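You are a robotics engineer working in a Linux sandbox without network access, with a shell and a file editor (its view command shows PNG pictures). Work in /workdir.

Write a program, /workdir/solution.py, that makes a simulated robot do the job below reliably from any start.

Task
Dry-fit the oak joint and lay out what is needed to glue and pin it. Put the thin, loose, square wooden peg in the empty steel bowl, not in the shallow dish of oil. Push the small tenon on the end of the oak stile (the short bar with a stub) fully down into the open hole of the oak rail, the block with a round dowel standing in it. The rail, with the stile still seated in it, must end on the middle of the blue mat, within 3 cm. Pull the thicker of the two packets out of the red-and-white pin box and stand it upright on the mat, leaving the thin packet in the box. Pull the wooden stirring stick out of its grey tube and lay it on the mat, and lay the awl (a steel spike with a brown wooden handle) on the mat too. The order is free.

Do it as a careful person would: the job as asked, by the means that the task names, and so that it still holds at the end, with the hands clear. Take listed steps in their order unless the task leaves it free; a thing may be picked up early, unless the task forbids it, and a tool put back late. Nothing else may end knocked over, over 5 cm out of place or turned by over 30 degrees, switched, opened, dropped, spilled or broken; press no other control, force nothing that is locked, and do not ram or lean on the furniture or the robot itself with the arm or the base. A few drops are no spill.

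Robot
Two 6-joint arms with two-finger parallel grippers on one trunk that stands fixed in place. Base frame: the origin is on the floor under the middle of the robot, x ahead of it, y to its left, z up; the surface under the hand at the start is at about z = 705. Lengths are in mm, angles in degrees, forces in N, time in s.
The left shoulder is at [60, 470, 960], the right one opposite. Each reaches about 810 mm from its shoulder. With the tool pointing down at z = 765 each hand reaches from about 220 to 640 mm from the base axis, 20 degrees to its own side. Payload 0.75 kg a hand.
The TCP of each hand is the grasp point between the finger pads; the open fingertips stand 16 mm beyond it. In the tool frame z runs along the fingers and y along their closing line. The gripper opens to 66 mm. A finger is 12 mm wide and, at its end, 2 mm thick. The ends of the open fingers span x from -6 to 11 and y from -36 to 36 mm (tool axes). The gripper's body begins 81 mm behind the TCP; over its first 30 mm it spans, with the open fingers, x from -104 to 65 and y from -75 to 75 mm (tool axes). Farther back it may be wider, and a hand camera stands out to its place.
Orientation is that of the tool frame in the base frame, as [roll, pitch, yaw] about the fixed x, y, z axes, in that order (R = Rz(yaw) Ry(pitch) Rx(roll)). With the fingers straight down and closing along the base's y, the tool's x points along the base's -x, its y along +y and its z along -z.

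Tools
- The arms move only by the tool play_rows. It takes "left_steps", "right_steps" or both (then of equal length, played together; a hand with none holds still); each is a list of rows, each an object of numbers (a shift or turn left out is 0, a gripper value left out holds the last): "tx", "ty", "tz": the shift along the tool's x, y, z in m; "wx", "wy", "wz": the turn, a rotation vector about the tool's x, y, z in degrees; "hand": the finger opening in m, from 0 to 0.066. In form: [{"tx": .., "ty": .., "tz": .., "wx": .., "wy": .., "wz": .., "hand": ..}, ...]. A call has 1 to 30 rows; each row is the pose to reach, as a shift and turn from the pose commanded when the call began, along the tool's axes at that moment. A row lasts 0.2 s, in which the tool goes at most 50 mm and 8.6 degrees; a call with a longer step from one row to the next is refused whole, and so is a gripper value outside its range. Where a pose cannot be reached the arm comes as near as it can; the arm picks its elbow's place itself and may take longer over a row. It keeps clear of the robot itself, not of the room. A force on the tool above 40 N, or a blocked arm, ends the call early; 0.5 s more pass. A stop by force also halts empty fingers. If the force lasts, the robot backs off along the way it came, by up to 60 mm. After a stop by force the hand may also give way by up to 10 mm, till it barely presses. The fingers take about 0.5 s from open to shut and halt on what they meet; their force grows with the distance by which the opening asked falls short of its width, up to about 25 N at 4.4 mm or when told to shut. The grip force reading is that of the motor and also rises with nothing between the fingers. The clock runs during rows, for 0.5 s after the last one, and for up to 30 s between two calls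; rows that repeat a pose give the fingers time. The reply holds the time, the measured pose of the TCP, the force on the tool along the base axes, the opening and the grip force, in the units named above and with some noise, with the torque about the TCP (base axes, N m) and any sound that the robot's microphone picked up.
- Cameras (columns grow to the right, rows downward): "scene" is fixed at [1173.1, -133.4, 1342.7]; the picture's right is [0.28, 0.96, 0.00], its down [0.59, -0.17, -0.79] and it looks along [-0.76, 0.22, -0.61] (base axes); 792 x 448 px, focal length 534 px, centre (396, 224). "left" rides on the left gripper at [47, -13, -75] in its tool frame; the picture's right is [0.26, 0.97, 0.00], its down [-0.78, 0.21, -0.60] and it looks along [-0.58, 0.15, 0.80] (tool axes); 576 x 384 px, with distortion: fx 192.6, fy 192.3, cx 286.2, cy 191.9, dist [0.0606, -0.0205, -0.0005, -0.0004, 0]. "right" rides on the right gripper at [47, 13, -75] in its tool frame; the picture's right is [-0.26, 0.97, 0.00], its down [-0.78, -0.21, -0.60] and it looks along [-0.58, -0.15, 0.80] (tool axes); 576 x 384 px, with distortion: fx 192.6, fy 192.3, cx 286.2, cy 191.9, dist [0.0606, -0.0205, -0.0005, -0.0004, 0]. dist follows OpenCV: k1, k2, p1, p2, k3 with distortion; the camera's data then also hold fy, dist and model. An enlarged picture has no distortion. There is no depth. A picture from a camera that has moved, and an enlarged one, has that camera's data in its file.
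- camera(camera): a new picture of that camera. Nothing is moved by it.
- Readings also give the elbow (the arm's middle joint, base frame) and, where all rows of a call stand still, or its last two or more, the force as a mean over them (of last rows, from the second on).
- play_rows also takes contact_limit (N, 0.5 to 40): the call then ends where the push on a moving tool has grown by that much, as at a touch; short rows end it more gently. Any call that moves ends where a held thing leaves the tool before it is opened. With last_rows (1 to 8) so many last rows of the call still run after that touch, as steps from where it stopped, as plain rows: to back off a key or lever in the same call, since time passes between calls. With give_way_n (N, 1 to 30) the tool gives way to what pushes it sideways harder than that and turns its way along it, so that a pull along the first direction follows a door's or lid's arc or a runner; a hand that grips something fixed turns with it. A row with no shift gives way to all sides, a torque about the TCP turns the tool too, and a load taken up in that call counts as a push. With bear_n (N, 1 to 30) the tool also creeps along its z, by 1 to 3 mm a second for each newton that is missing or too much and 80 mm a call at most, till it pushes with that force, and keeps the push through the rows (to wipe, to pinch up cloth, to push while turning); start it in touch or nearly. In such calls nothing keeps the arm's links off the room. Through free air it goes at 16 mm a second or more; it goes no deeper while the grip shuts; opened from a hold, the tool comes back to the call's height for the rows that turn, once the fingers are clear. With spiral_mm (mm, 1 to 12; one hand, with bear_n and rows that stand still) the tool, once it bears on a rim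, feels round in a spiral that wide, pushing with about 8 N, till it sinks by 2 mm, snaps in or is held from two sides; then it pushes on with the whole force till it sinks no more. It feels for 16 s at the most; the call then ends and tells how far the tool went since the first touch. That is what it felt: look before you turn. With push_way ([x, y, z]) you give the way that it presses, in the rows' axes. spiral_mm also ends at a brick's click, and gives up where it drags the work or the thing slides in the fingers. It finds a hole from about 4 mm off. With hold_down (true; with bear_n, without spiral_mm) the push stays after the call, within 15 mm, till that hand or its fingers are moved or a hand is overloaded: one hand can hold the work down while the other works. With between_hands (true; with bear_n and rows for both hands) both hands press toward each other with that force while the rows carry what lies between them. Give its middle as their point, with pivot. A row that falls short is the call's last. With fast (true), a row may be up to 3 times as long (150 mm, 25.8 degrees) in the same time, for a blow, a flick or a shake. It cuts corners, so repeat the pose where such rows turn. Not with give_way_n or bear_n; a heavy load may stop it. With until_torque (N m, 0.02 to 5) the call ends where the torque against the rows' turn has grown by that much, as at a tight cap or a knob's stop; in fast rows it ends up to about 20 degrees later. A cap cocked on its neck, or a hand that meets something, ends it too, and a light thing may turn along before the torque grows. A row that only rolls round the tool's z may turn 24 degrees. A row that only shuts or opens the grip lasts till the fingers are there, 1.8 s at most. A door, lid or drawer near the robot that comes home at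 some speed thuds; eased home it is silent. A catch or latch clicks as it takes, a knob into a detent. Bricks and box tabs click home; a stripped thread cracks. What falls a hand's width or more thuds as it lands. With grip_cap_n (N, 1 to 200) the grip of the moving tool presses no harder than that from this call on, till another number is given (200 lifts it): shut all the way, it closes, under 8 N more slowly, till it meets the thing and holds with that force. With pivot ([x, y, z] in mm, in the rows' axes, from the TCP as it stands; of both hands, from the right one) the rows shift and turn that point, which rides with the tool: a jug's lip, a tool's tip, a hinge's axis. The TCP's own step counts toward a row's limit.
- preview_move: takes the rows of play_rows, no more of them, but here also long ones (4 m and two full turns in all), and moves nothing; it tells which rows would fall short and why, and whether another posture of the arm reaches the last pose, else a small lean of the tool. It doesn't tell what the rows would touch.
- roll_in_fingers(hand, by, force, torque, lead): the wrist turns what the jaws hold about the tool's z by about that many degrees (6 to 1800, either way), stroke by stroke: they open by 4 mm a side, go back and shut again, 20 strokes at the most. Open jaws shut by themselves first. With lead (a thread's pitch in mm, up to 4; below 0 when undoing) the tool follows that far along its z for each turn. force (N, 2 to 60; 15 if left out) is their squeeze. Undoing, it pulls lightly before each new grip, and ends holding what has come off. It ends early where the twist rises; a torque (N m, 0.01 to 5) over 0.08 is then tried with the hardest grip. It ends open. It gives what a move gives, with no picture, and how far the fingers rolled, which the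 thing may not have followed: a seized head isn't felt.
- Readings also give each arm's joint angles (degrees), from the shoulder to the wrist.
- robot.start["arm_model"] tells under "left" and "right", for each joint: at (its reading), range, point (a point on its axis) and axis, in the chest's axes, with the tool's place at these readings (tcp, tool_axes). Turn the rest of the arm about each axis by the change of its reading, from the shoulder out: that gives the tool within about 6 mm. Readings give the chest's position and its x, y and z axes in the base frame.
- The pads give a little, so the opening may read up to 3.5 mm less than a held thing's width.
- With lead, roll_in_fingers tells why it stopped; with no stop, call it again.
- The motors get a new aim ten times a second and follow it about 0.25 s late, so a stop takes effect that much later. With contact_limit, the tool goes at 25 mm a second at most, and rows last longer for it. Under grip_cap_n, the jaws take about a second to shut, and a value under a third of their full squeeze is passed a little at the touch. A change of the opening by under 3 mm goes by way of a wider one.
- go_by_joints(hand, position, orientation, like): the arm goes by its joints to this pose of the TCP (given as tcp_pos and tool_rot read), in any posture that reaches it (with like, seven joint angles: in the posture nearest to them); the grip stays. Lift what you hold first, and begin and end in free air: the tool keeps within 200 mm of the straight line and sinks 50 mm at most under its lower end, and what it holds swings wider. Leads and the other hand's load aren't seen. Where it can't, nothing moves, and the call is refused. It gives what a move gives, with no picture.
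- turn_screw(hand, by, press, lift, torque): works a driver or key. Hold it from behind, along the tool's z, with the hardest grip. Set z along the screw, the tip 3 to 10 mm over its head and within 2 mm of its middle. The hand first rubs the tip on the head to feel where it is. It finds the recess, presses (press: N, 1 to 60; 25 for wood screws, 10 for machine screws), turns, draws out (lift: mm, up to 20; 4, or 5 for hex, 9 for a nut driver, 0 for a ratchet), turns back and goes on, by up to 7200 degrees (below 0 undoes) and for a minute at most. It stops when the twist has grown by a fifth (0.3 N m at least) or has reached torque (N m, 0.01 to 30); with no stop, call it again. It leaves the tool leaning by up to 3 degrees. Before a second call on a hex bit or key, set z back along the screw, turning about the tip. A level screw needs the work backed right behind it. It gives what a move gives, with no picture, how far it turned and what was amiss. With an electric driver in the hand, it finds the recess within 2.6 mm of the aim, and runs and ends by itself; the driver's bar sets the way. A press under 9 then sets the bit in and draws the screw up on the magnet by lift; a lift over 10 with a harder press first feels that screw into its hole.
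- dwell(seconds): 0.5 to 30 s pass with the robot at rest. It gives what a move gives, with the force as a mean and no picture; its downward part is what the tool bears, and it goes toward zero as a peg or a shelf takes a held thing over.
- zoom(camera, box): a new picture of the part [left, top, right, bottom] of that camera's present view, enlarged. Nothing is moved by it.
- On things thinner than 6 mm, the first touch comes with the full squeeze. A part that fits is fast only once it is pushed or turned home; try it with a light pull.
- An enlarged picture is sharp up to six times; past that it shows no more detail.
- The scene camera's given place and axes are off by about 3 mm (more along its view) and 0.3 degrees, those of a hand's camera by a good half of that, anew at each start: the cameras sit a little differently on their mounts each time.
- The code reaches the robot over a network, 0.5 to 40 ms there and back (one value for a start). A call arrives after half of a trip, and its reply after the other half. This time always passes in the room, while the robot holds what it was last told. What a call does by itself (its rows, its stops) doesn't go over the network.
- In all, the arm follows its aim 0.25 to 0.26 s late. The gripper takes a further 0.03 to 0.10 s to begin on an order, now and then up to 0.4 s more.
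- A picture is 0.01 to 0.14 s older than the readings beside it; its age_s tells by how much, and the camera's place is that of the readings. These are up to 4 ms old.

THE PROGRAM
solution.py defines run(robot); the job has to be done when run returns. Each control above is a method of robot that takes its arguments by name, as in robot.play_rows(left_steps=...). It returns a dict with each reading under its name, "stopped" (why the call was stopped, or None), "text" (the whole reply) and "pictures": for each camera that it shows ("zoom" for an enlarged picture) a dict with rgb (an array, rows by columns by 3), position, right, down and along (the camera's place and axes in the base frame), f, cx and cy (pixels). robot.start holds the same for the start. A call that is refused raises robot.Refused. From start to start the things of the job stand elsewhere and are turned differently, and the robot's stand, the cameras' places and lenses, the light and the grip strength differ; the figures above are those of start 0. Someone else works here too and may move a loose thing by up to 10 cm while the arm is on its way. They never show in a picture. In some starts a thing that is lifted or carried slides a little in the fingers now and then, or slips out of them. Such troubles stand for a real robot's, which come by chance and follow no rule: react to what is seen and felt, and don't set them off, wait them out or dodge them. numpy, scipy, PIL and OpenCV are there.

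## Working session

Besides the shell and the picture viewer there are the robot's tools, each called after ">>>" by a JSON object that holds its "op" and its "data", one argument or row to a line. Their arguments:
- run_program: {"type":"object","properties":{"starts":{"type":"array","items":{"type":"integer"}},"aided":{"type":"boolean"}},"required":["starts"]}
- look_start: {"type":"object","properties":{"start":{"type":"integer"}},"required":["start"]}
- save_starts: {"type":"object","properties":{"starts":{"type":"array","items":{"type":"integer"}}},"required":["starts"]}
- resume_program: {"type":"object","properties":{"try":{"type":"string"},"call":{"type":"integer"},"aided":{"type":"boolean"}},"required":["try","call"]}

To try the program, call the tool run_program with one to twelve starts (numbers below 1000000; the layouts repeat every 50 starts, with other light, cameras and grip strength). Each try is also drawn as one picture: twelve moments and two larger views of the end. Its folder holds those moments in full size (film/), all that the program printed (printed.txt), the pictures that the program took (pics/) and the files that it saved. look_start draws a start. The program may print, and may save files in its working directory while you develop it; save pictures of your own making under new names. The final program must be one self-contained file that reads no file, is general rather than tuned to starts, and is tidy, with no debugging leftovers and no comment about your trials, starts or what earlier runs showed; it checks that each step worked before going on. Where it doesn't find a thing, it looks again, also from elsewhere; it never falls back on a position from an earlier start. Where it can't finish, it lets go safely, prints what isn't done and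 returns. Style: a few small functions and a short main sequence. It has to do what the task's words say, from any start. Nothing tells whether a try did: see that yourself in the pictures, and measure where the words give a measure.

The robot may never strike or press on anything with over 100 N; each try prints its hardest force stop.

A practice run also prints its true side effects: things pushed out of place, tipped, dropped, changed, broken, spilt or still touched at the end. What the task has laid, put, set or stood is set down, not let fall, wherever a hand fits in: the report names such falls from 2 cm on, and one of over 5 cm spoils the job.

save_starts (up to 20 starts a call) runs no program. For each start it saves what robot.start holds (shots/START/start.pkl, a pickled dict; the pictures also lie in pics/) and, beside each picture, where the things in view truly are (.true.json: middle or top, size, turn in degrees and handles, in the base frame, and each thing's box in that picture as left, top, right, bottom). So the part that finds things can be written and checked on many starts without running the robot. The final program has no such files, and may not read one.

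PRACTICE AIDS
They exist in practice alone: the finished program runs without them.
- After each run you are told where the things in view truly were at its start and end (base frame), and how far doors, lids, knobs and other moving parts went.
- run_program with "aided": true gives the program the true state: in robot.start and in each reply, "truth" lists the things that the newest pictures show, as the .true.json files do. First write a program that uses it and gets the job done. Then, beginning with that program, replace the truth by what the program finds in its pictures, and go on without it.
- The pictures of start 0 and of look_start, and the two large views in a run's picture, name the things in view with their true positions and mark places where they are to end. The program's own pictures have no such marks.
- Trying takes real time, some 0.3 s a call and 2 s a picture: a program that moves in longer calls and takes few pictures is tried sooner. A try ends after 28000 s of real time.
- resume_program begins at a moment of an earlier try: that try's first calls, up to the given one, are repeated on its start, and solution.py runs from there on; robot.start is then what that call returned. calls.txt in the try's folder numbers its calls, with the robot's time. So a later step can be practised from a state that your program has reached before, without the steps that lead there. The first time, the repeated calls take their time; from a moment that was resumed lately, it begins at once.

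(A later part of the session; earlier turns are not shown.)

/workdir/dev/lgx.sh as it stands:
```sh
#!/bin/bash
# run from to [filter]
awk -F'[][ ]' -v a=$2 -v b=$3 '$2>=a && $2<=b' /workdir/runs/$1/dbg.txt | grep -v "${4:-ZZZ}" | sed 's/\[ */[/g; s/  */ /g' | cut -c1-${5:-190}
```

```bash
cd /workdir; for r in runs/016_*; do echo == $r; grep -h "PRINT\|PECK F" $r/dbg.txt | cut -c1-140 | grep -v "calls\|Trace"; done; cd dev; ./lgx.sh 016_start66 245 266 "slide\|settle" 250
```

```text
== runs/016_start51
== runs/016_start54
== runs/016_start56
== runs/016_start59
[35 114s] PRINT the fingers missed the peg
== runs/016_start66
[235 444s] PRINT the stick isn't to be seen
== runs/016_start67
[314 596s] PRINT the awl isn't to be seen
[327 626s] PRINT the awl isn't to be seen
[340 655s] PRINT the awl isn't to be seen
[353 685s] PRINT the awl isn't to be seen
[366 715s] PRINT the awl isn't to be seen
[379 743s] PRINT the awl isn't to be seen
[392 773s] PRINT the awl isn't to be seen
[405 802s] PRINT the awl isn't to be seen
[418 832s] PRINT the awl isn't to be seen
[431 861s] PRINT the awl isn't to be seen
[444 890s] PRINT the awl isn't to be seen
[457 918s] PRINT the awl isn't to be seen
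[465 933s] PRINT Not done: awl
== runs/016_start82
== runs/016_start85
[245 480s] look 244 right f193 1.5s bowl:0.17/0.33[10.3 -2.1 -0.2] rail:0.45/0.58[5.9 -1.7 -3.8] stile:0.39/0.59[6.3 -2.5 -3.4]
[245 480s] look 245 right f395 1.5s rail:0.68/0.25[5.9 -1.7 -3.8]
[245 480s] best mat 0.56 [694.8 -174. 707. ] 180 2.9s [64.8 -64. 0. ]
[245 480s] GRIP stick left w 16 grace 0 [482.6 287.3 843.4] lean 57 toward 3 x 4 q [37. 23.1 127.6 -119.5 37.5 -30.2] site [-33.1 -0. -17.9] 0.7s
[246 490s] travel right miss [0.1 1.4 0.5] [0.1 0.1 -0. ] at [300.1 -468.6 1040.5] lead [-0.5 -1.4 0.3 0.2 0.1 -0.5] F [13.8, 1.9, 3.9] 
[249 500s] travel left miss [-0.9 -0.3 -1.5] [0.1 0.6 -0. ] at [435.8 284.6 872.1] lead [0.2 0.2 0.2 -0.6 0.8 0.5] F [3.8, -2.4, 6.6] 
[252 500s] look 250 left f193 2.9s bowl:0.10/0.24[10.1 -2. -0.1] box:0.15/0.86[8.7 -2.4 0.4] packe:0.13/0.96[7.2 -2.7 -0.1] thin :0.13/0.81[8.4 -3.5 0.2] tube:0.14/0.92[9.8 -2. -0. ] awl:0.09/0.81[10.1 -2.6 -0.8] rail:0.06/0.42[5.9 -1.7 -3.8] stile:0
[252 500s] look 251 scene f2110 2.9s bowl:0.80/1.00[10.1 -2. -0.1] tube:0.81/0.94[9.8 -2. -0. ] peg:0.65/0.92[3.8 5.1 -5.9] awl:0.43/0.40[10.1 -2.6 -0.8] stick:0.71/0.52[8.9 -2.4 -0.5]
[252 500s] look 252 left f352 2.9s box:0.14/0.86[8.7 -2.4 0.4] packe:0.09/0.42[7.2 -2.7 -0.1] thin :0.19/0.82[8.4 -3.5 0.2] tube:0.14/0.93[9.8 -2. -0. ] awl:0.11/0.81[10.1 -2.6 -0.8] stick:0.10/0.63[8.9 -2.4 -0.5] mat:0.00/0.20[66.6 -64.8 -0.1]
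[252 500s] track mat 0.03/0.76 [696.6 -174.8 706.9] [66.6 -64.8 -0.1] 0.3s
[252 500s] best mat 0.49 [548.4 -82.5 711. ] -0 1.5s [-81.6 27.5 4. ]
[252 500s] track rail 0.04/0.57 [638.9 -112.7 725.2] [5.9 -1.7 -3.8] 0.5s
[252 500s] best rail 0.47 [584.6 -190.9 725. ] 104 2.7s [-48.4 -79.9 -4. ]
[252 500s] track box 0.82/1.58 [632.3 135.3 742.4] [-7.7 -17.7 0.4] 0.6s
[252 500s] track packet 0.88/1.15 [578. -29. 751.9] [-14. -17. -0.1] 0.4s
[252 500s] track tube 0.57/2.67 [467.5 277.7 760.1] [-2.5 -12.3 0.1] 0.4s
[252 500s] best stick 0.50 [483.6 276.8 806.5] 178 0.8s [-1.4 -13.2 -1.5]
[252 500s] track stick 0.55/1.98 [483.6 276.9 806.6] [-1.4 -13.1 -1.4] 1.2s
[252 500s] track awl 0.49/2.03 [656.6 329.1 720.1] [0.6 -17.9 -0.9] 0.5s
[255 516s] look 254 scene f2088 1.6s bowl:0.81/1.00[10.1 -2.1 -0.1] tube:0.16/0.81[-2.5 -11.9 0.1] peg:0.65/0.92[3.8 5. -5.9] awl:0.00/0.32[0.5 -17.7 -0.9] stick:0.25/0.49[-1.5 -12.7 -1.4]
[255 516s] look 255 left f332 1.6s box:0.87/0.86[-7.1 -17.6 0.4] packe:0.93/0.41[-12.8 -17. -0.1] thin :0.76/0.87[-8. -19.3 0.3] tube:0.75/0.93[-2.5 -11.9 0.1] awl:0.51/0.87[0.5 -17.7 -0.9] stick:0.55/0.77[-1.5 -12.7 -1.4]
[255 516s] best stick 0.41 [483.2 277.4 806.2] 178 0.5s [-1.8 -12.6 -1.8]
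[255 516s] track stick 0.44/1.26 [483.5 277.3 806.6] [-1.5 -12.7 -1.4] 0.7s
[263 528s] fingers 0 -> 14.9
[266 531s] look 265 scene f1749 1.5s bowl:0.84/0.71[10. -2.1 -0.1] tube:0.11/0.71[-6.5 -10.8 0.1] peg:0.67/0.91[3.7 4.9 -5.8] stick:0.10/0.96[-1.8 -11.1 2.5]
[266 531s] look 266 left f182 1.5s box:0.36/0.26[-6.9 -17.1 0.4] packe:0.35/0.39[-12.3 -16.6 -0.1] thin :0.34/0.63[-7.8 -18.7 0.3] awl:0.27/0.19[0.2 -17.2 -0.9] stick:0.55/0.33[-1.8 -11.1 2.5]
[266 531s] track tube 0.82/0.68 [483.2 286.8 760.1] [9.2 -2.2 0.1] 0.2s
[266 531s] track stick 0.66/1.36 [531.2 277.5 931.8] [10.2 -11.5 -4.2] inhand [-38. 2.1 -24.8 42.2 -5.8 174.8] 0.3s
[266 531s] PRINT Traceback (most recent call last):
[266 531s] PRINT calls 266 sim 531.3 cpu 263
```

```bash
cd /workdir/dev; ./lgx.sh 016_start67 335 465 "slide\|settle\|look\|travel" 200 | head -90
```

```text
[335 641s] best awl 0.64 [290.5 -32. 720.1] 89 2.4s [4.5 -1. -0.9]
[335 641s] GRIP awl right w 37 grace 0 [290. -63.6 728.5] lean 13 toward 122 x -93 q [55.9 42.1 95.9 18. 38.9 -43.2] site [-32.5 -0.8 6.2] 0.6s
[340 655s] track awl 0.12/2.26 [289.8 -31.7 720.1] [3.8 -0.7 -0.9] 0.4s
[340 655s] best awl 0.30 [225.6 -129.8 720.1] 105 1.6s [-60.4 -98.8 -0.9]
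[340 655s] PRINT the awl isn't to be seen
[348 671s] best awl 0.64 [289.8 -32.4 720.1] 90 2.3s [3.8 -1.4 -0.9]
[348 671s] GRIP awl right w 37 grace 0 [287.9 -64.4 732.6] lean 13 toward 56 x -89 q [61.7 38.1 103.5 -4.3 25.7 -22.8] site [-33.6 1.3 10.2] 0.5s
[353 685s] track awl 0.32/2.87 [289.8 -31.6 720.1] [3.8 -0.6 -0.9] 0.4s
[353 685s] best awl 0.26 [289.3 -34.8 720.1] 89 1.8s [3.3 -3.8 -0.9]
[353 685s] PRINT the awl isn't to be seen
[361 700s] best awl 0.65 [290.7 -32.2 720.1] 89 2.3s [4.7 -1.2 -0.9]
[361 700s] GRIP awl right w 37 grace 0 [289.4 -62.8 727.5] lean 3 toward 89 x -91 q [60.4 42.7 93.4 1. 41.4 -26.6] site [-31.7 0. 5.3] 0.6s
[366 715s] track awl 0.28/2.35 [290. -31.7 720.1] [4. -0.7 -0.9] 0.3s
[366 715s] best awl 0.22 [225.5 -136.2 720.1] 106 1.5s [-60.5 -105.2 -0.9]
[366 715s] PRINT the awl isn't to be seen
[374 729s] best awl 0.64 [290. -32.5 720.1] 90 2.3s [4. -1.5 -0.9]
[374 729s] GRIP awl right w 37 grace 0 [290.1 -73.6 729.2] lean 13 toward 123 x -93 q [55.1 40.9 98.2 18.6 38.1 -44.7] site [-42.5 -0.8 6.2] 0.5s
[379 743s] track awl 0.09/2.23 [289.9 -31.6 720.1] [3.9 -0.6 -0.9] 0.4s
[379 743s] best awl 0.33 [225.9 -136.9 720.1] 105 1.7s [-60.1 -105.9 -0.9]
[379 743s] PRINT the awl isn't to be seen
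[387 759s] best awl 0.64 [290.2 -32.4 720.1] 89 2.3s [4.2 -1.4 -0.9]
[387 759s] GRIP awl right w 37 grace 0 [290.1 -73.6 729.2] lean 13 toward 123 x -93 q [55.1 40.9 98.2 18.6 38. -44.6] site [-42.5 -0.8 6.2] 0.6s
[392 773s] track awl 0.08/2.23 [290. -31.6 720.1] [4. -0.6 -0.9] 0.4s
[392 773s] best awl 0.32 [226.3 -136.2 720.1] 105 1.6s [-59.7 -105.2 -0.9]
[392 773s] PRINT the awl isn't to be seen
[400 788s] best awl 0.63 [289.9 -32. 720.1] 89 2.3s [3.9 -1. -0.9]
[400 788s] GRIP awl right w 37 grace 0 [289.3 -73.1 732.3] lean 3 toward 89 x -91 q [59.8 40.9 96. 1.1 40.6 -27.7] site [-42.2 0. 9.3] 0.6s
[405 802s] track awl 0.27/2.40 [289.9 -31.7 720. ] [3.9 -0.7 -1. ] 0.4s
[405 802s] best awl 0.24 [224.7 -132.2 720.1] 105 1.7s [-61.3 -101.2 -0.9]
[405 802s] PRINT the awl isn't to be seen
[413 818s] best awl 0.64 [290.2 -32.8 720.1] 90 2.3s [4.2 -1.8 -0.9]
[413 818s] GRIP awl right w 37 grace 0 [288. -74.5 733.3] lean 13 toward 56 x -89 q [61. 37. 105.8 -4.1 24.5 -23.7] site [-43.6 1.3 10.2] 0.5s
[418 832s] track awl 0.32/2.87 [290. -31.7 720.1] [4. -0.7 -0.9] 0.3s
[418 832s] best awl 0.25 [289.6 -36.1 720.1] 89 1.7s [3.6 -5.1 -0.9]
[418 832s] PRINT the awl isn't to be seen
[426 847s] best awl 0.64 [291. -32.1 720.1] 89 2.4s [5. -1.1 -0.9]
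[426 847s] GRIP awl right w 37 grace 0 [288.5 -73.6 729.2] lean 13 toward 55 x -89 q [61.1 37.7 105.5 -4.4 24.2 -22.8] site [-42.5 0.8 6.2] 0.6s
[431 861s] track awl 0.30/2.84 [290.1 -31.6 720.1] [4.1 -0.6 -0.9] 0.3s
[431 861s] best awl 0.29 [290.6 -31.8 720.1] 89 1.6s [4.6 -0.8 -0.9]
[431 861s] PRINT the awl isn't to be seen
[439 876s] best awl 0.64 [290.4 -32.5 720.1] 89 2.1s [4.4 -1.5 -0.9]
[439 876s] GRIP awl right w 37 grace 0 [290.4 -64.6 729.2] lean 20 toward 110 x -94 q [54. 40.2 101.9 31.3 31.4 -56.6] site [-33.5 -0.9 6.9] 0.5s
[444 890s] track awl 0.19/2.57 [290.1 -31.6 720.1] [4.1 -0.6 -0.9] 0.3s
[444 890s] best awl 0.34 [230.2 -137.7 720.1] 98 1.5s [-55.8 -106.7 -0.9]
[444 890s] PRINT the awl isn't to be seen
[452 904s] best awl 0.63 [291.1 -32.1 720.1] 89 2.2s [5.1 -1.1 -0.9]
[452 904s] GRIP awl right w 37 grace 0 [290.4 -63.7 728.5] lean 13 toward 122 x -93 q [55.8 42. 96. 18. 38.9 -43. ] site [-32.5 -0.8 6.2] 0.5s
[457 918s] track awl 0.08/2.26 [290.2 -31.8 720.1] [4.2 -0.8 -0.9] 0.3s
[457 918s] best awl 0.31 [226.5 -130.3 720.1] 104 1.6s [-59.5 -99.3 -0.9]
[457 918s] PRINT the awl isn't to be seen
[465 933s] best awl 0.64 [290.5 -32.6 720.1] 89 2.4s [4.5 -1.6 -0.9]
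[465 933s] PRINT Not done: awl
[465 933s] PRINT calls 465 sim 932.6 cpu 493
```

```bash
cd /workdir/dev; ./lgx.sh 016_start67 306 340 "slide\|settle" 260; echo; ./lgx.sh 016_start66 0 30 "slide\|settle" 260
```

```text
[306 579s] look 305 scene f2532 2.1s awl:0.63/0.84[3.7 -0.6 -0.9] bowl:0.81/0.26[6.5 -2.4 0.1] peg:0.56/0.36[8.5 -7.7 -0.1]
[306 579s] look 306 left f336 2.1s awl:0.71/1.00[3.7 -0.6 -0.9]
[306 579s] GRIP awl right w 37 grace 0 [290.2 -63.7 728.5] lean 13 toward 123 x -93 q [55.8 42.1 95.7 18. 39.1 -43.5] site [-32.5 -0.8 6.2] 0.6s
[308 590s] travel left miss [-1.2 1. -0.9] [0.3 0.2 0.1] at [298.8 471. 1039.1] lead [-0.2 -1. -0.3 -0.1 0.6 0.1] F [11.4, -1.0, 2.7] 
[311 596s] travel right miss [-2.2 -1.1 -2.3] [0. -0. 0.2] at [294.9 -75.4 779.8] lead [0. -0.2 -0.4 -0. 0.2 0.1] F [2.3, 2.4, 5.9] 
[314 596s] look 312 right f193 2.8s awl:0.00/1.00[3.8 -0.8 -1. ] bowl:0.39/0.62[6.5 -2.5 0.1]
[314 596s] look 313 scene f2527 2.8s awl:0.52/0.26[3.8 -0.8 -1. ] bowl:0.81/0.36[6.5 -2.5 0.1] peg:0.56/0.36[8.5 -7.7 -0.1]
[314 596s] look 314 right f332 2.8s awl:0.02/1.00[3.8 -0.8 -1. ] bowl:0.00/0.25[6.5 -2.5 0.1]
[314 596s] track awl 0.09/2.26 [289.8 -31.8 720. ] [3.8 -0.8 -1. ] 0.3s
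[314 596s] best awl 0.29 [225.9 -130.6 720.1] 104 1.6s [-60.1 -99.6 -0.9]
[314 596s] PRINT the awl isn't to be seen
[317 610s] travel right miss [-2.4 0.1 -0.9] [-0.1 -0.1 0.1] at [297.6 -469.9 1039.1] lead [-0.2 -1. -0.2 -0.1 0.3 0.3] F [12.5, 0.7, 3.1] 
[322 611s] look 319 scene f784 3.5s mat:0.96/0.90[4.6 -2.7 -0. ] rail:0.85/0.87[4.5 -1.6 0.5] box:0.78/0.99 packe:0.71/1.00[4.3 -1.1 0.3] thin :0.82/0.56 stick:0.86/1.00[4.3 -2.3 0. ] bowl:0.90/0.73[6.4 -2.4 0.1] stile:0.67/0.66[3.2 -1.5 -2.3]
[322 611s] look 320 scene f947 3.5s box:0.78/1.00 packe:0.82/0.84[4.3 -1.1 0.3] thin :0.79/0.58 tube:0.90/1.00[6.3 -1.2 -0.1] bowl:0.91/1.00[6.4 -2.4 0.1]
[322 611s] look 321 scene f890 3.5s mat:0.96/0.90[4.6 -2.7 -0. ] rail:0.86/0.87[4.5 -1.6 0.5] box:0.68/0.43 packe:0.73/0.95[4.3 -1.1 0.3] thin :0.72/0.20 stick:0.88/1.00[4.3 -2.3 0. ] stile:0.66/0.67[3.2 -1.5 -2.3]
[322 611s] look 322 scene f847 3.5s mat:0.96/0.44[4.6 -2.7 -0. ] rail:0.86/0.87[4.5 -1.6 0.5] box:0.79/1.00 packe:0.74/1.00[4.3 -1.1 0.3] thin :0.80/0.56 tube:0.89/0.88[6.3 -1.2 -0.1] stick:0.85/0.67[4.3 -2.3 0. ] bowl:0.91/1.00[6.4 -2.4 0.1] stile:0.65/0.67[3
[322 611s] best awl 0.64 [290.3 -32. 720.1] 89 2.4s [4.3 -1. -0.9]
[322 611s] GRIP awl right w 37 grace 0 [290. -63.6 728.5] lean 13 toward 123 x -93 q [55.9 42.1 95.9 18. 39. -43.3] site [-32.5 -0.8 6.2] 0.5s
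[324 626s] travel right miss [-2.7 -1.5 0.1] [0.1 -0.2 0.4] at [294. -75.8 782.2] lead [-0. 0.2 -0.4 0.2 -0.2 0.1] F [1.9, 2.2, 4.5] 
[327 626s] look 325 right f193 3.1s bowl:0.39/0.62[6.4 -2.4 0.1] awl:0.00/1.00[3.7 -0.7 -0.9]
[327 626s] look 326 scene f2527 3.1s bowl:0.81/0.36[6.4 -2.4 0.1] peg:0.57/0.37[8.5 -7.6 -0.1] awl:0.38/0.26[3.7 -0.7 -0.9]
[327 626s] look 327 right f335 3.1s bowl:0.00/0.25[6.4 -2.4 0.1] awl:0.00/1.00[3.7 -0.7 -0.9]
[327 626s] track awl 0.09/2.26 [289.7 -31.7 720.1] [3.7 -0.7 -0.9] 0.4s
[327 626s] best awl 0.29 [226.1 -130.4 720.1] 104 1.6s [-59.9 -99.4 -0.9]
[327 626s] PRINT the awl isn't to be seen
[330 640s] travel right miss [1.4 -0.1 -1. ] [-0.1 0. -0.1] at [301.4 -470.1 1039. ] lead [-0.2 -1.7 0.2 -0.1 0.5 0.1] F [11.9, 0.7, 2.2] 
[335 641s] look 332 scene f784 3.6s mat:0.96/0.90[4.7 -2.7 -0. ] rail:0.85/0.87[4.6 -1.5 0.5] box:0.77/0.99 packe:0.71/1.00[4.3 -1.1 0.3] thin :0.82/0.56 stick:0.89/1.00[4.4 -2.3 0. ] bowl:0.88/0.73[6.4 -2.4 0.1] stile:0.67/0.66[3.3 -1.5 -2.3]
[335 641s] look 333 scene f947 3.6s box:0.78/1.00 packe:0.82/0.84[4.3 -1.1 0.3] thin :0.81/0.58 tube:0.90/1.00[6.3 -1.2 -0.1] bowl:0.90/1.00[6.4 -2.4 0.1]
[335 641s] look 334 scene f890 3.6s mat:0.96/0.90[4.7 -2.7 -0. ] rail:0.85/0.87[4.6 -1.5 0.5] box:0.67/0.43 packe:0.73/0.95[4.3 -1.1 0.3] thin :0.69/0.20 stick:0.88/1.00[4.4 -2.3 0. ] stile:0.66/0.67[3.3 -1.5 -2.3]
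[335 641s] look 335 scene f847 3.6s mat:0.96/0.44[4.7 -2.7 -0. ] rail:0.86/0.87[4.6 -1.5 0.5] box:0.79/1.00 packe:0.75/1.00[4.3 -1.1 0.3] thin :0.83/0.56 tube:0.89/0.88[6.3 -1.2 -0.1] stick:0.85/0.67[4.4 -2.3 0. ] bowl:0.91/1.00[6.4 -2.4 0.1] stile:0.63/0.67[3
[335 641s] best awl 0.64 [290.5 -32. 720.1] 89 2.4s [4.5 -1. -0.9]
[335 641s] GRIP awl right w 37 grace 0 [290. -63.6 728.5] lean 13 toward 122 x -93 q [55.9 42.1 95.9 18. 38.9 -43.2] site [-32.5 -0.8 6.2] 0.6s
[337 655s] travel right miss [-0.1 -0.6 -0.2] [-0.2 -0.2 0.2] at [296.7 -74.8 781.9] lead [0.1 -0.1 0.1 0.4 -0.3 -0.2] F [2.5, 2.5, 4.9] 
[340 655s] look 338 right f193 3.0s bowl:0.32/0.63[6.5 -2.4 0.1] awl:0.03/1.00[3.8 -0.7 -0.9]
[340 655s] look 339 scene f2545 3.0s bowl:0.78/0.35[6.5 -2.4 0.1] peg:0.55/0.34[8.5 -7.7 -0.1] awl:0.51/0.26[3.8 -0.7 -0.9]
[340 655s] look 340 right f331 3.0s bowl:0.00/0.25[6.5 -2.4 0.1] awl:0.00/1.00[3.8 -0.7 -0.9]
[340 655s] track awl 0.12/2.26 [289.8 -31.7 720.1] [3.8 -0.7 -0.9] 0.4s
[340 655s] best awl 0.30 [225.6 -129.8 720.1] 105 1.6s [-60.4 -98.8 -0.9]
[340 655s] PRINT the awl isn't to be seen

[3 5s] travel left miss [-0.9 -0.3 -0.1] [-0.2 0.2 0.2] at [299.1 469.7 1039.9] lead [-0.1 -1. -0.1 -0.1 0.3 -0.2] F [11.9, -0.8, 4.5] 
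[5 10s] travel right miss [0.1 0.4 -0.5] [0. -0.1 -0.3] at [300.1 -469.6 1039.5] lead [-0.3 -1.5 0.2 -0.1 -0.3 -0.5] F [13.3, 0.6, 6.5] 
[10 11s] look 7 scene f846 0.3s 
[10 11s] look 8 scene f1058 0.3s 
[10 11s] look 9 scene f802 0.3s 
[10 11s] look 10 scene f926 0.3s 
[10 11s] best mat 0.94 [640.2 -111.1 707. ] 90 2.1s [10.2 -1.1 0. ]
[10 11s] best rail 0.75 [460.5 -34.6 725. ] 89 3.5s [10.5 0.4 0. ]
[10 11s] best stile 0.19 [459.9 -74.7 780.3] 17 0.9s [87.9 105.3 60.3]
[10 11s] best stile 0.74 [381. -178.4 720. ] -0 2.4s [9. 1.6 0. ]
[10 11s] best bowl 0.78 [367.1 256.4 728. ] -3 0.9s [13.1 0.4 0. ]
[10 11s] best box 0.71 [652. 149. 742.5] -0 4.1s [12. -1. 0.5]
[10 11s] best packet 0.59 [639.6 164.6 752. ] 1 0.9s [11.6 0.6 -0. ]
[10 11s] best thin packet 0.75 [672.3 123.8 762.9] 2 1.0s [12.3 -1.2 -0.1]
[10 11s] best tube 0.83 [482.6 290. 760. ] -6 1.1s [12.6 0. 0. ]
[10 11s] best stick 0.62 [497.2 288.2 807.5] -171 0.9s [12.2 -1.8 -0.5]
[10 11s] best awl 0.59 [669.1 347.4 720.1] 113 2.2s [13.1 0.4 -0.9]
[10 11s] best peg 0.63 [448.6 -63. 750. ] -175 1.5s [9.6 1. 0. ]
[10 11s] best peg 0.00 [376.3 258.7 717. ] 67 0.7s [-62.7 322.7 -33. ]
[11 40s] travel right miss [-1. 0. -0.8] [-0.2 0.1 0.1] at [339. -170. 1009.2] lead [-0. 0. -1.1 0.2 -0.2 -0. ] F [-11.3, -13.7, -4.0] 
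[13 40s] look 12 right f193 2.2s mat:0.95/0.58[9.7 -1.7 0.1] rail:0.70/0.54[9.6 0.2 0.1] stile:0.70/1.00[8.3 0.6 -0.1] bowl:0.21/0.35[12.6 -0.1 0. ] tube:0.52/0.16[12.3 0.3 -0. ]
[13 40s] look 13 right f395 2.2s mat:0.91/0.31[9.7 -1.7 0.1] rail:0.77/0.58[9.6 0.2 0.1] stile:0.83/1.00[8.3 0.6 -0.1] peg:0.71/0.33[9.1 0.3 0. ]
[13 40s] best awl 0.59 [669.1 347.4 720.1] 113 3.6s [13.1 0.4 -0.9]
[14 51s] travel right miss [0.3 -0. -0.4] [0. 0.1 -0. ] at [300.3 -470. 1039.6] lead [-0.2 -1.4 0.2 0.2 0.2 -0.2] F [14.2, 1.7, 4.2] 
[16 56s] travel left miss [-0.2 -0.5 -1. ] [0.2 -0.2 -0.1] at [379.8 169.5 1029. ] lead [0.1 -0.4 -0.7 -0.1 -0. 0.2] F [-13.3, 14.0, -8.9] 
[18 56s] look 17 left f193 2.1s mat:0.65/0.23[9.7 -1.9 0.1] rail:0.59/0.69[9.7 0.1 0.1] stile:0.27/0.55[8.2 0.6 -0.1] bowl:0.73/1.00[11.9 0.5 -0.1] box:0.65/0.54[11.4 -0.9 0.5] packe:0.74/0.55[11.4 -0.9 0. ] thin :0.55/0.55[11.1 -0.9 -0.1] tube:0.72/0.61[12.1 
[18 56s] look 18 left f395 2.1s rail:0.67/0.58[9.7 0.1 0.1] bowl:0.92/1.00[11.9 0.5 -0.1] box:0.74/0.37[11.4 -0.9 0.5] tube:0.79/0.64[12.1 0.6 0. ] stick:0.35/0.19[11.6 -1.5 -0.5]
[18 56s] best awl 0.52 [669.2 347.5 720.1] 113 4.3s [13.2 0.5 -0.9]
[18 56s] GRIP peg right w 10 grace 0 [447.8 -63.8 767.3] lean 15 toward 4 x -176 q [50.4 48.2 72.8 -13.3 49.3 55.4] site [0.5 -0. 17.3] 0.4s
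[19 68s] travel left miss [-0.9 0.1 0.1] [0.1 0.5 0.1] at [299.1 470.1 1040.1] lead [-0.2 -0.9 -0.2 -0.1 0. -0.2] F [12.1, -1.7, 6.7] 
[22 74s] travel right miss [-0.1 0.4 1.2] [0.1 0.2 -0.1] at [433.4 -64.3 821.6] lead [0.1 -0.2 0.1 0. -0.3 -0.1] F [3.2, 4.0, 6.2] 
[25 74s] look 23 right f193 3.1s mat:0.94/0.43[9.2 -2.3 0.1] rail:0.55/0.72[9.1 -0.3 0.2] stile:0.62/0.62[7.8 -0. -0.2] peg:0.67/0.99[8.6 -0.2 0.2]
[25 74s] look 24 scene f2728 3.1s rail:0.81/0.91[9.1 -0.3 0.2] stile:0.77/0.37[7.8 -0. -0.2] peg:0.65/0.95[8.6 -0.2 0.2]
[25 74s] look 25 right f396 3.1s mat:0.96/0.22[9.2 -2.3 0.1] rail:0.74/0.69[9.1 -0.3 0.2] stile:0.71/0.22[7.8 -0. -0.2] peg:0.80/1.00[8.6 -0.2 0.2]
[28 81s] look 27 scene f2728 2.1s rail:0.84/0.74[9. -0.4 0.3] stile:0.77/0.37[7.8 -0.1 -0.2] peg:0.60/0.83[8.5 -0.1 0.1]
[28 81s] look 28 right f396 2.1s mat:0.94/0.21[9.1 -2.4 0.1] rail:0.74/0.54[9. -0.4 0.3] peg:0.76/1.00[8.5 -0.1 0.1]
```

```bash
cd /workdir/dev; cat sh.py; python3 sh.py 016_start67 3 312 313 314 338 339 340
```

```text
import sys,glob
from tools import *
run=sys.argv[1]; ims=[]
for n in sys.argv[3:]:
    f=glob.glob(f'/workdir/runs/{run}/o{int(n):03d}_*.jpg')[0]; im=cv2.imread(f)[...,::-1]; im=cv2.resize(im,(int(im.shape[1]*384/im.shape[0]),384),interpolation=cv2.INTER_AREA)[:,:680].copy(); cv2.putText(im,n,(5,18),0,.6,(255,0,0),2); ims.append(im)
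sheet(ims,int(sys.argv[2]))
```

View /workdir/pics/z.png

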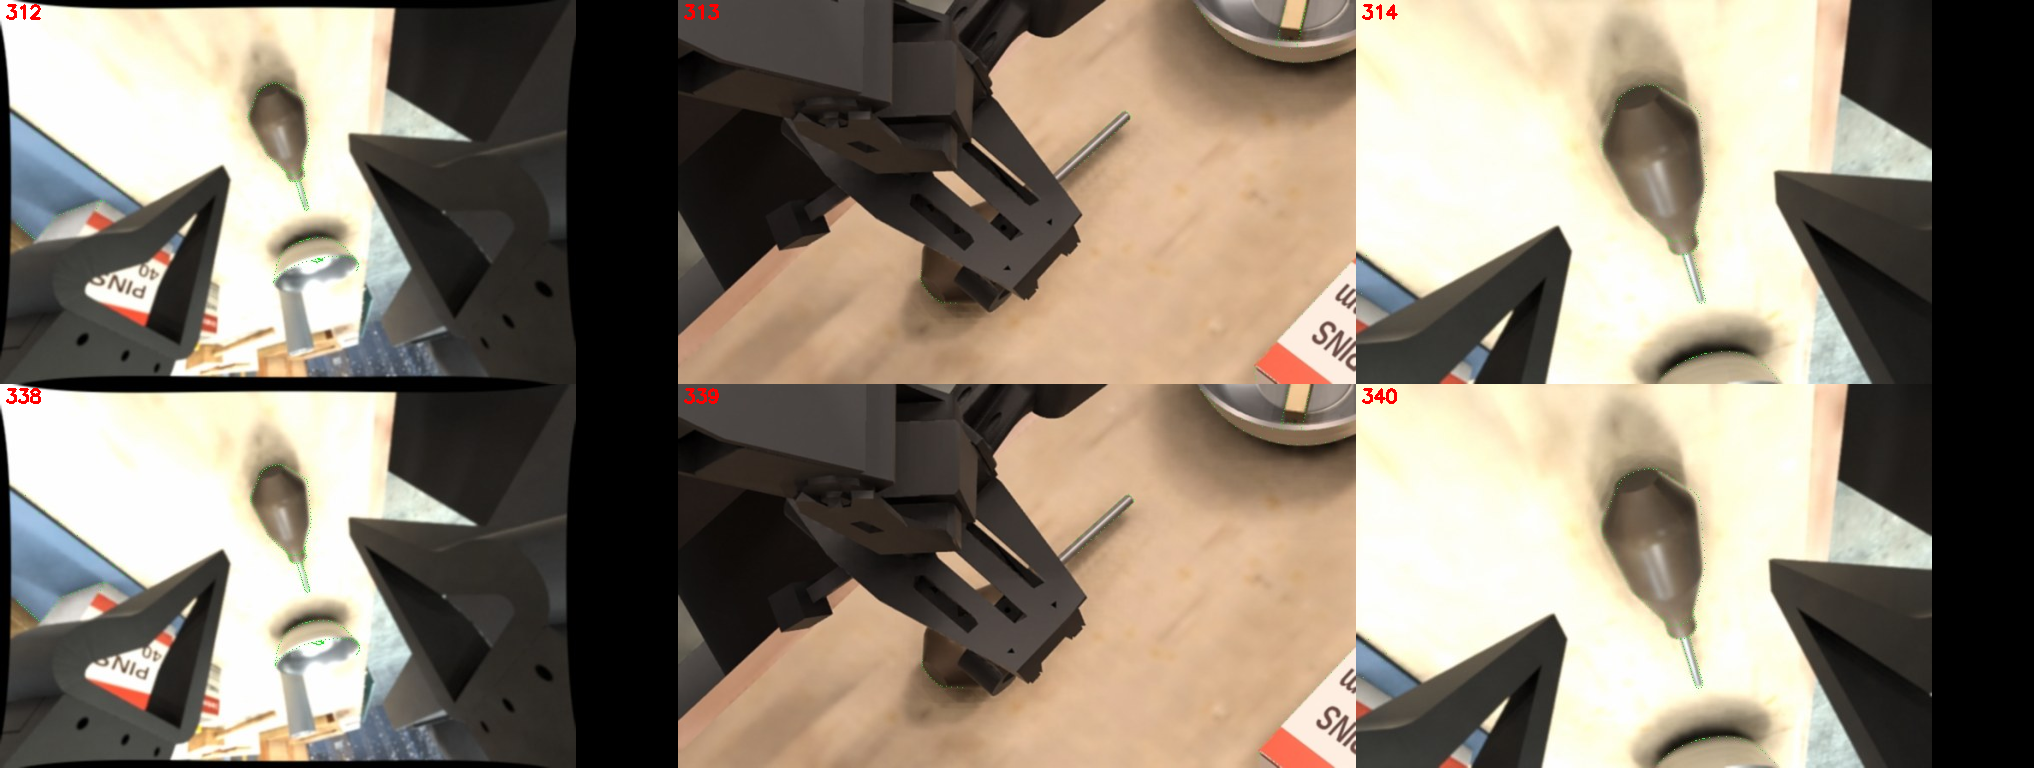

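```bash
cd /workdir/dev; ./lgx.sh 016_start66 196 245 "slide\|settle" 300
```

```text
[197 358s] travel right miss [-0.4 0.4 0.2] [0.1 -0.3 0. ] at [299.6 -469.6 1040.2] lead [-0.1 -1.5 0.3 0.2 0.1 0.2] F [14.0, 1.0, 4.3] 0.6s
[200 366s] travel left miss [-1. -1.2 -2. ] [0. -0.1 0.1] at [569.8 159.7 839.3] lead [-0. -0.5 0.2 0.1 -0.4 -0.4] F [4.1, -3.5, 4.1] 
[203 366s] look 201 left f193 3.3s mat:0.34/0.22[7.2 -3.9 0.2] rail:0.09/0.18[6.2 -3.1 0.3] box:0.39/0.44[9. -2.8 0.5] packe:0.44/0.63[9.1 -2.7 -0.1] thin :0.15/0.52[8.8 -2.9 0. ] awl:0.39/1.00[9.7 -2. -0.9]
[203 366s] look 202 scene f2558 3.3s box:0.74/0.79[9. -2.8 0.5] packe:0.83/0.47[9.1 -2.7 -0.1] thin :0.71/0.58[8.8 -2.9 0. ] awl:0.50/0.80[9.7 -2. -0.9]
[203 366s] look 203 left f395 3.3s mat:0.00/0.17[7.2 -3.9 0.2] box:0.39/0.47[9. -2.8 0.5] packe:0.43/0.63[9.1 -2.7 -0.1] thin :0.25/0.53[8.8 -2.9 0. ] awl:0.37/0.54[9.7 -2. -0.9]
[203 366s] best packet 0.58 [632.2 152.9 751.9] -0 0.6s [4.2 -11.1 -0.1]
[203 366s] track packet 0.52/1.71 [637.1 161.3 751.9] [9.1 -2.7 -0.1] 0.9s
[206 373s] look 205 scene f2558 2.2s box:0.75/0.76[9. -2.9 0.5] packe:0.70/0.42[8.9 -2.8 -0.1] thin :0.74/0.58[8.6 -2.9 0. ] awl:0.49/0.80[9.7 -2.1 -0.9]
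[206 373s] look 206 left f390 2.2s box:0.38/0.43[9. -2.9 0.5] packe:0.42/0.63[8.9 -2.8 -0.1] thin :0.28/0.49[8.6 -2.9 0. ] awl:0.51/0.32[9.7 -2.1 -0.9]
[206 373s] best packet 0.39 [638.6 155.1 752. ] -2 0.4s [10.6 -8.9 -0. ]
[206 373s] track packet 0.52/1.05 [636.9 161.2 751.9] [8.9 -2.8 -0.1] 0.7s
[208 381s] fingers 0 -> 43.8
[211 384s] look 210 scene f2319 2.2s bowl:0.78/0.19[10.3 -1.9 -0.2] box:0.64/0.43[9.1 -5.9 0.4] packe:0.55/0.78[9.1 -7.8 -2.2] thin :0.51/0.43[9.6 -6.9 -0. ] awl:0.52/1.00[9.9 -2.2 -0.9]
[211 384s] look 211 left f357 2.2s packe:0.53/0.76[9.1 -7.8 -2.2] thin :0.14/0.24[9.6 -6.9 -0. ] awl:0.61/0.27[9.9 -2.2 -0.9]
[211 384s] track packet 0.61/1.51 [636.1 161.2 844.8] [9.1 -7.8 -2.2] inhand [-28.7 1.1 52.2 -0.9 134.9 -1. ] 0.2s
[211 384s] PLACE packet True 1 [598.1 -13.6 752. ] -46 hand [578.8 7.6 804.2] lean 45 toward -46 x 136 0.2s
[213 393s] travel left miss [-3.2 1. -7.4] [-0.3 -0.9 -0. ] at [575.6 8.7 851.8] lead [0.1 -0.7 -1.5 0.1 -0.5 -0.1] F [-21.4, 16.9, 0.4] 
[215 393s] look 214 scene f1924 2.2s mat:0.91/0.23[7.3 -3.8 0.2] stile:0.61/0.58[6.2 -2.7 0.2] box:0.50/0.87[8.8 -5.3 0.4] packe:0.21/0.88[4.6 -16.7 -3.8] thin :0.53/0.59[9.1 -6.5 -0. ]
[215 393s] look 215 left f338 2.2s mat:0.29/0.43[7.3 -3.8 0.2] rail:0.25/0.35[6.2 -3.1 0.3] stile:0.17/0.28[6.2 -2.7 0.2] packe:0.49/0.75[4.6 -15.7 -3.8]
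[215 393s] track packet 0.57/1.52 [591.8 -7. 807.4] [1.8 -10. 4.4] inhand [-22.7 6.6 44.1 -5.5 134.2 -9.5] 0.3s
[218 393s] look 216 left f193 3.0s mat:0.36/0.40[7.5 -3.9 0.2] rail:0.23/0.26[6.3 -3.1 0.3] stile:0.24/0.17[6.3 -2.7 0.2] box:0.67/0.29[8.8 -5.1 0.4] packe:0.67/0.64[1.5 -10.6 3.4] thin :0.43/0.27[9.1 -6.2 -0.1]
[218 393s] look 217 scene f1010 3.0s mat:0.95/0.95[7.5 -3.9 0.2] rail:0.85/0.86[6.3 -3.1 0.3] stile:0.57/0.85[6.3 -2.7 0.2] box:0.56/0.53[8.8 -5.1 0.4] packe:0.60/0.75[1.5 -10.6 3.4] thin :0.62/0.27[9.1 -6.2 -0.1]
[218 393s] look 218 left f311 3.0s mat:0.36/0.41[7.5 -3.9 0.2] rail:0.29/0.32[6.3 -3.1 0.3] stile:0.23/0.18[6.3 -2.7 0.2] packe:0.63/0.65[1.5 -10.6 3.4]
[221 404s] look 220 scene f1999 2.3s mat:0.83/0.28[7.5 -3.8 0.2] rail:0.81/0.22[6.4 -3.1 0.3] stile:0.59/0.77[6.4 -2.7 0.2] box:0.54/0.56[8.8 -3.9 0.4] packe:0.45/0.87[2.3 -9.2 2.5] thin :0.61/0.58[9. -4.5 -0. ]
[221 404s] look 221 left f304 2.3s mat:0.33/0.48[7.5 -3.8 0.2] rail:0.38/0.24[6.4 -3.1 0.3] packe:0.54/0.65[2.3 -9.2 2.5]
[221 404s] track packet 0.50/1.54 [599.3 -11.2 761.5] [2.3 -9.2 2.5] inhand [-21.9 6.9 44.1 -5.6 134.8 -10. ] 0.2s
[223 411s] fingers 60 -> 60.3
[225 414s] fingers 66 -> 66.0
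[227 414s] look 226 scene f2026 2.2s mat:0.92/0.30[7.5 -4. 0.2] rail:0.82/0.29[6.4 -3.2 0.3] stile:0.57/0.80[6.4 -2.8 0.2] box:0.67/0.57[8.9 -2.8 0.4] packe:0.77/1.00[7.4 -2.7 -0. ] thin :0.81/0.54[8.8 -3.5 -0. ]
[227 414s] look 227 left f396 2.2s mat:0.41/0.58[7.5 -4. 0.2] rail:0.19/0.46[6.4 -3.2 0.3] stile:0.27/0.22[6.4 -2.8 0.2] packe:0.24/0.83[7.4 -2.7 -0. ]
[227 414s] track packet 0.54/1.83 [599.4 -14.7 752. ] [7.4 -2.7 -0. ] 0.2s
[227 414s] GRIP stick left w 16 grace 0 [482.6 287.3 845.8] lean 51 toward -0 x 3 q [34.4 20.4 126.6 -115.2 28.7 -37.7] site [-35.9 -0. -18.2] 1.0s
[229 428s] travel left miss [-2. -0.6 -2.5] [-0.1 0.4 -0.2] at [437.9 287.1 877.9] lead [-0.1 0. 0.1 -0.3 -0.1 0.3] F [2.0, -3.6, 4.0] 
[232 428s] look 230 left f193 2.9s mat:0.12/0.66[7.5 -4. 0.2] rail:0.04/0.48[6.4 -3.2 0.3] stile:0.24/0.26[6.4 -2.8 0.2] bowl:0.10/0.31[10.5 -1.7 -0.2] box:0.19/0.86[8.9 -2.9 0.4] packe:0.17/0.84[7.4 -2.7 -0. ] thin :0.15/0.83[8.8 -3.5 -0. ] tube:0.13/0.92[10.1 -1.7 -0. ] stick:0.08/0.71[9.8 -3.6 -0
[232 428s] look 231 scene f2128 2.9s bowl:0.82/1.00[10.5 -1.7 -0.2] tube:0.84/0.93[10.1 -1.7 -0. ] stick:0.58/0.51[9.8 -3.6 -0.5] peg:0.24/0.85[3.1 -4.2 0.3] awl:0.46/0.40[10.4 -2.4 -0.9]
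[232 428s] look 232 left f375 2.9s mat:0.08/0.35[7.5 -4. 0.2] box:0.20/0.86[8.9 -2.9 0.4] packe:0.09/0.44[7.4 -2.7 -0. ] thin :0.19/0.85[8.8 -3.5 -0. ] tube:0.13/0.92[10.1 -1.7 -0. ] stick:0.09/0.76[9.8 -3.6 -0.5] awl:0.13/0.86[10.4 -2.4 -0.9]
[232 428s] track mat 0.12/1.01 [637.5 -114. 707.2] [7.5 -4. 0.2] 0.3s
[232 428s] best mat 0.43 [553. -81.2 711. ] 0 1.4s [-77. 28.8 4. ]
[232 428s] track rail 0.03/0.59 [639.4 -114.2 729.3] [6.4 -3.2 0.3] 0.5s
[232 428s] best rail 0.45 [585. -188.9 725. ] 106 2.6s [-48. -77.9 -4. ]
[232 428s] track box 0.85/1.73 [631.7 135.8 742.4] [-8.3 -17.2 0.4] 0.6s
[232 428s] track packet 0.90/1.37 [577.2 -28.9 752. ] [-14.8 -16.9 -0. ] 0.4s
[232 428s] track tube 0.55/2.55 [466.9 278.4 760. ] [-3.1 -11.6 0. ] 0.4s
[232 428s] best stick 0.39 [480.8 278.1 805.7] 173 0.7s [-4.2 -11.9 -2.3]
[232 428s] track stick 0.47/2.05 [481. 278.1 805.5] [-4. -11.9 -2.5] 1.1s
[232 428s] track awl 0.51/2.27 [656.6 329.5 720.2] [0.6 -17.5 -0.8] 0.4s
[232 428s] track peg 0.66/0.92 [357.9 263.2 711.2] [3.9 5.2 -5.8] 0.4s
[235 444s] look 234 scene f2046 1.6s bowl:0.84/1.00[10.2 -1.8 -0.1] tube:0.17/0.84[-2.8 -11.2 -0. ] stick:0.15/0.51[-4. -11.6 -2.6] peg:0.64/0.93[3.9 5.3 -5.9] awl:0.00/0.41[0.5 -17.2 -0.8]
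[235 444s] look 235 left f318 1.6s bowl:0.13/0.18[10.2 -1.8 -0.1] box:0.87/0.75[-7.3 -17.1 0.4] packe:0.92/0.35[-13.4 -16.6 -0.1] thin :0.66/0.73[-8.3 -18.6 0.2] tube:0.78/0.92[-2.8 -11.2 -0. ] stick:0.45/0.85[-4. -11.6 -2.6] awl:0.61/1.00[0.5 -17.2 -0.8]
[235 444s] best stick 0.30 [481.9 278.7 805.6] 171 0.5s [-3.1 -11.3 -2.4]
[235 444s] track stick 0.35/1.36 [481. 278.4 805.4] [-4. -11.6 -2.6] 0.7s
[235 444s] best stick 0.30 [481.4 278.7 805.6] 171 0.5s [-3.6 -11.3 -2.4]
[235 444s] best stick 0.46 [636. 202.8 708. ] 161 1.0s [151. -87.2 -100. ]
[235 444s] PRINT the stick isn't to be seen
[237 459s] travel left miss [0.1 -0.7 1.4] [-0. -0.1 -0.2] at [300.1 469.3 1041.4] lead [-0.1 -1.2 -0.8 0.1 0.2 0.4] F [-0.4, -0.5, -9.8] 
[242 460s] look 239 scene f851 2.2s bowl:0.78/0.62[10.2 -1.9 -0.1] box:0.07/0.68 packe:0.12/1.00[-13.4 -16.6 -0.1] thin :0.23/0.35 tube:0.09/0.40[-2.8 -11.2 -0. ]
[242 460s] look 240 scene f1060 2.2s bowl:0.84/1.00[10.2 -1.9 -0.1] box:0.10/0.90 packe:0.08/0.32[-13.4 -16.6 -0.1] thin :0.20/0.57 tube:0.16/1.00[-2.8 -11.2 -0. ] awl:0.09/1.00[0.5 -17.2 -0.8]
[242 460s] look 241 scene f806 2.2s box:0.13/0.87 packe:0.11/1.00[-13.4 -16.6 -0.1] thin :0.22/0.56 awl:0.04/0.16[0.5 -17.2 -0.8]
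[242 460s] look 242 scene f930 2.2s bowl:0.80/1.00[10.2 -1.9 -0.1] box:0.11/1.00 packe:0.11/1.00[-13.4 -16.6 -0.1] thin :0.19/0.57 tube:0.18/1.00[-2.8 -11.2 -0. ] awl:0.09/1.00[0.5 -17.2 -0.8]
[242 460s] track box 0.82/3.28 [648.8 150.7 742.4] 0.8s
[242 460s] track packet 0.77/3.30 [599.2 -14.6 751.9] [7.2 -2.6 -0.1] 0.5s
[242 460s] track tube 0.84/2.40 [480. 288. 760.] [10. -2. -0.] 0.5s
[242 460s] track awl 0.63/2.14 [666.2 344.5 720.2] [10.2 -2.5 -0.8] 0.5s
[242 460s] best mat 0.49 [636.8 -146.7 707. ] 90 2.0s [6.8 -36.7 0. ]
[242 460s] best rail 0.73 [638.9 -113.5 725. ] 14 3.3s [5.9 -2.5 -4. ]
[242 460s] best stile 0.62 [600.9 -123.1 774.8] -67 1.0s [5.9 -3.1 -6.2]
[242 460s] best stile 0.28 [621.6 -75.6 720. ] 129 2.0s [26.6 44.4 -61. ]
[242 460s] best stick 0.63 [494.1 288.1 807.5] -176 1.0s [9.1 -1.9 -0.5]
[243 480s] travel right miss [0.8 -0.3 -1.1] [-0.3 0.2 0. ] at [340.8 -170.3 1008.9] lead [0.1 -0.2 -0.9 0.2 -0.3 0.1] F [-11.6, -13.8, -3.9] 
[245 480s] look 244 right f193 1.5s bowl:0.17/0.33[10.3 -2.1 -0.2] rail:0.45/0.58[5.9 -1.7 -3.8] stile:0.39/0.59[6.3 -2.5 -3.4]
[245 480s] look 245 right f395 1.5s rail:0.68/0.25[5.9 -1.7 -3.8]
[245 480s] best mat 0.56 [694.8 -174. 707. ] 180 2.9s [64.8 -64. 0. ]
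[245 480s] GRIP stick left w 16 grace 0 [482.6 287.3 843.4] lean 57 toward 3 x 4 q [37. 23.1 127.6 -119.5 37.5 -30.2] site [-33.1 -0. -17.9] 0.7s
```

>>> {"op": "save_starts", "data": {
  "starts": [66,67,100,101,102,103,104,105,106,107,108,109,110,111,112,113,114,115,116,117]
}}

```text
shots/66: start.pkl, pics/000_scene.true.json, pics/000_right.true.json, pics/000_left.true.json
shots/67: start.pkl, pics/000_scene.true.json, pics/000_right.true.json, pics/000_left.true.json
shots/100: start.pkl, pics/000_scene.true.json, pics/000_right.true.json, pics/000_left.true.json
shots/101: start.pkl, pics/000_scene.true.json, pics/000_right.true.json, pics/000_left.true.json
shots/102: start.pkl, pics/000_scene.true.json, pics/000_right.true.json, pics/000_left.true.json
shots/103: start.pkl, pics/000_scene.true.json, pics/000_right.true.json, pics/000_left.true.json
shots/104: start.pkl, pics/000_scene.true.json, pics/000_right.true.json, pics/000_left.true.json
shots/105: start.pkl, pics/000_scene.true.json, pics/000_right.true.json, pics/000_left.true.json
shots/106: start.pkl, pics/000_scene.true.json, pics/000_right.true.json, pics/000_left.true.json
shots/107: start.pkl, pics/000_scene.true.json, pics/000_right.true.json, pics/000_left.true.json
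shots/108: start.pkl, pics/000_scene.true.json, pics/000_right.true.json, pics/000_left.true.json
shots/109: start.pkl, pics/000_scene.true.json, pics/000_right.true.json, pics/000_left.true.json
shots/110: start.pkl, pics/000_scene.true.json, pics/000_right.true.json, pics/000_left.true.json
shots/111: start.pkl, pics/000_scene.true.json, pics/000_right.true.json, pics/000_left.true.json
shots/112: start.pkl, pics/000_scene.true.json, pics/000_right.true.json, pics/000_left.true.json
shots/113: start.pkl, pics/000_scene.true.json, pics/000_right.true.json, pics/000_left.true.json
shots/114: start.pkl, pics/000_scene.true.json, pics/000_right.true.json, pics/000_left.true.json
shots/115: start.pkl, pics/000_scene.true.json, pics/000_right.true.json, pics/000_left.true.json
shots/116: start.pkl, pics/000_scene.true.json, pics/000_right.true.json, pics/000_left.true.json
shots/117: start.pkl, pics/000_scene.true.json, pics/000_right.true.json, pics/000_left.true.json
```

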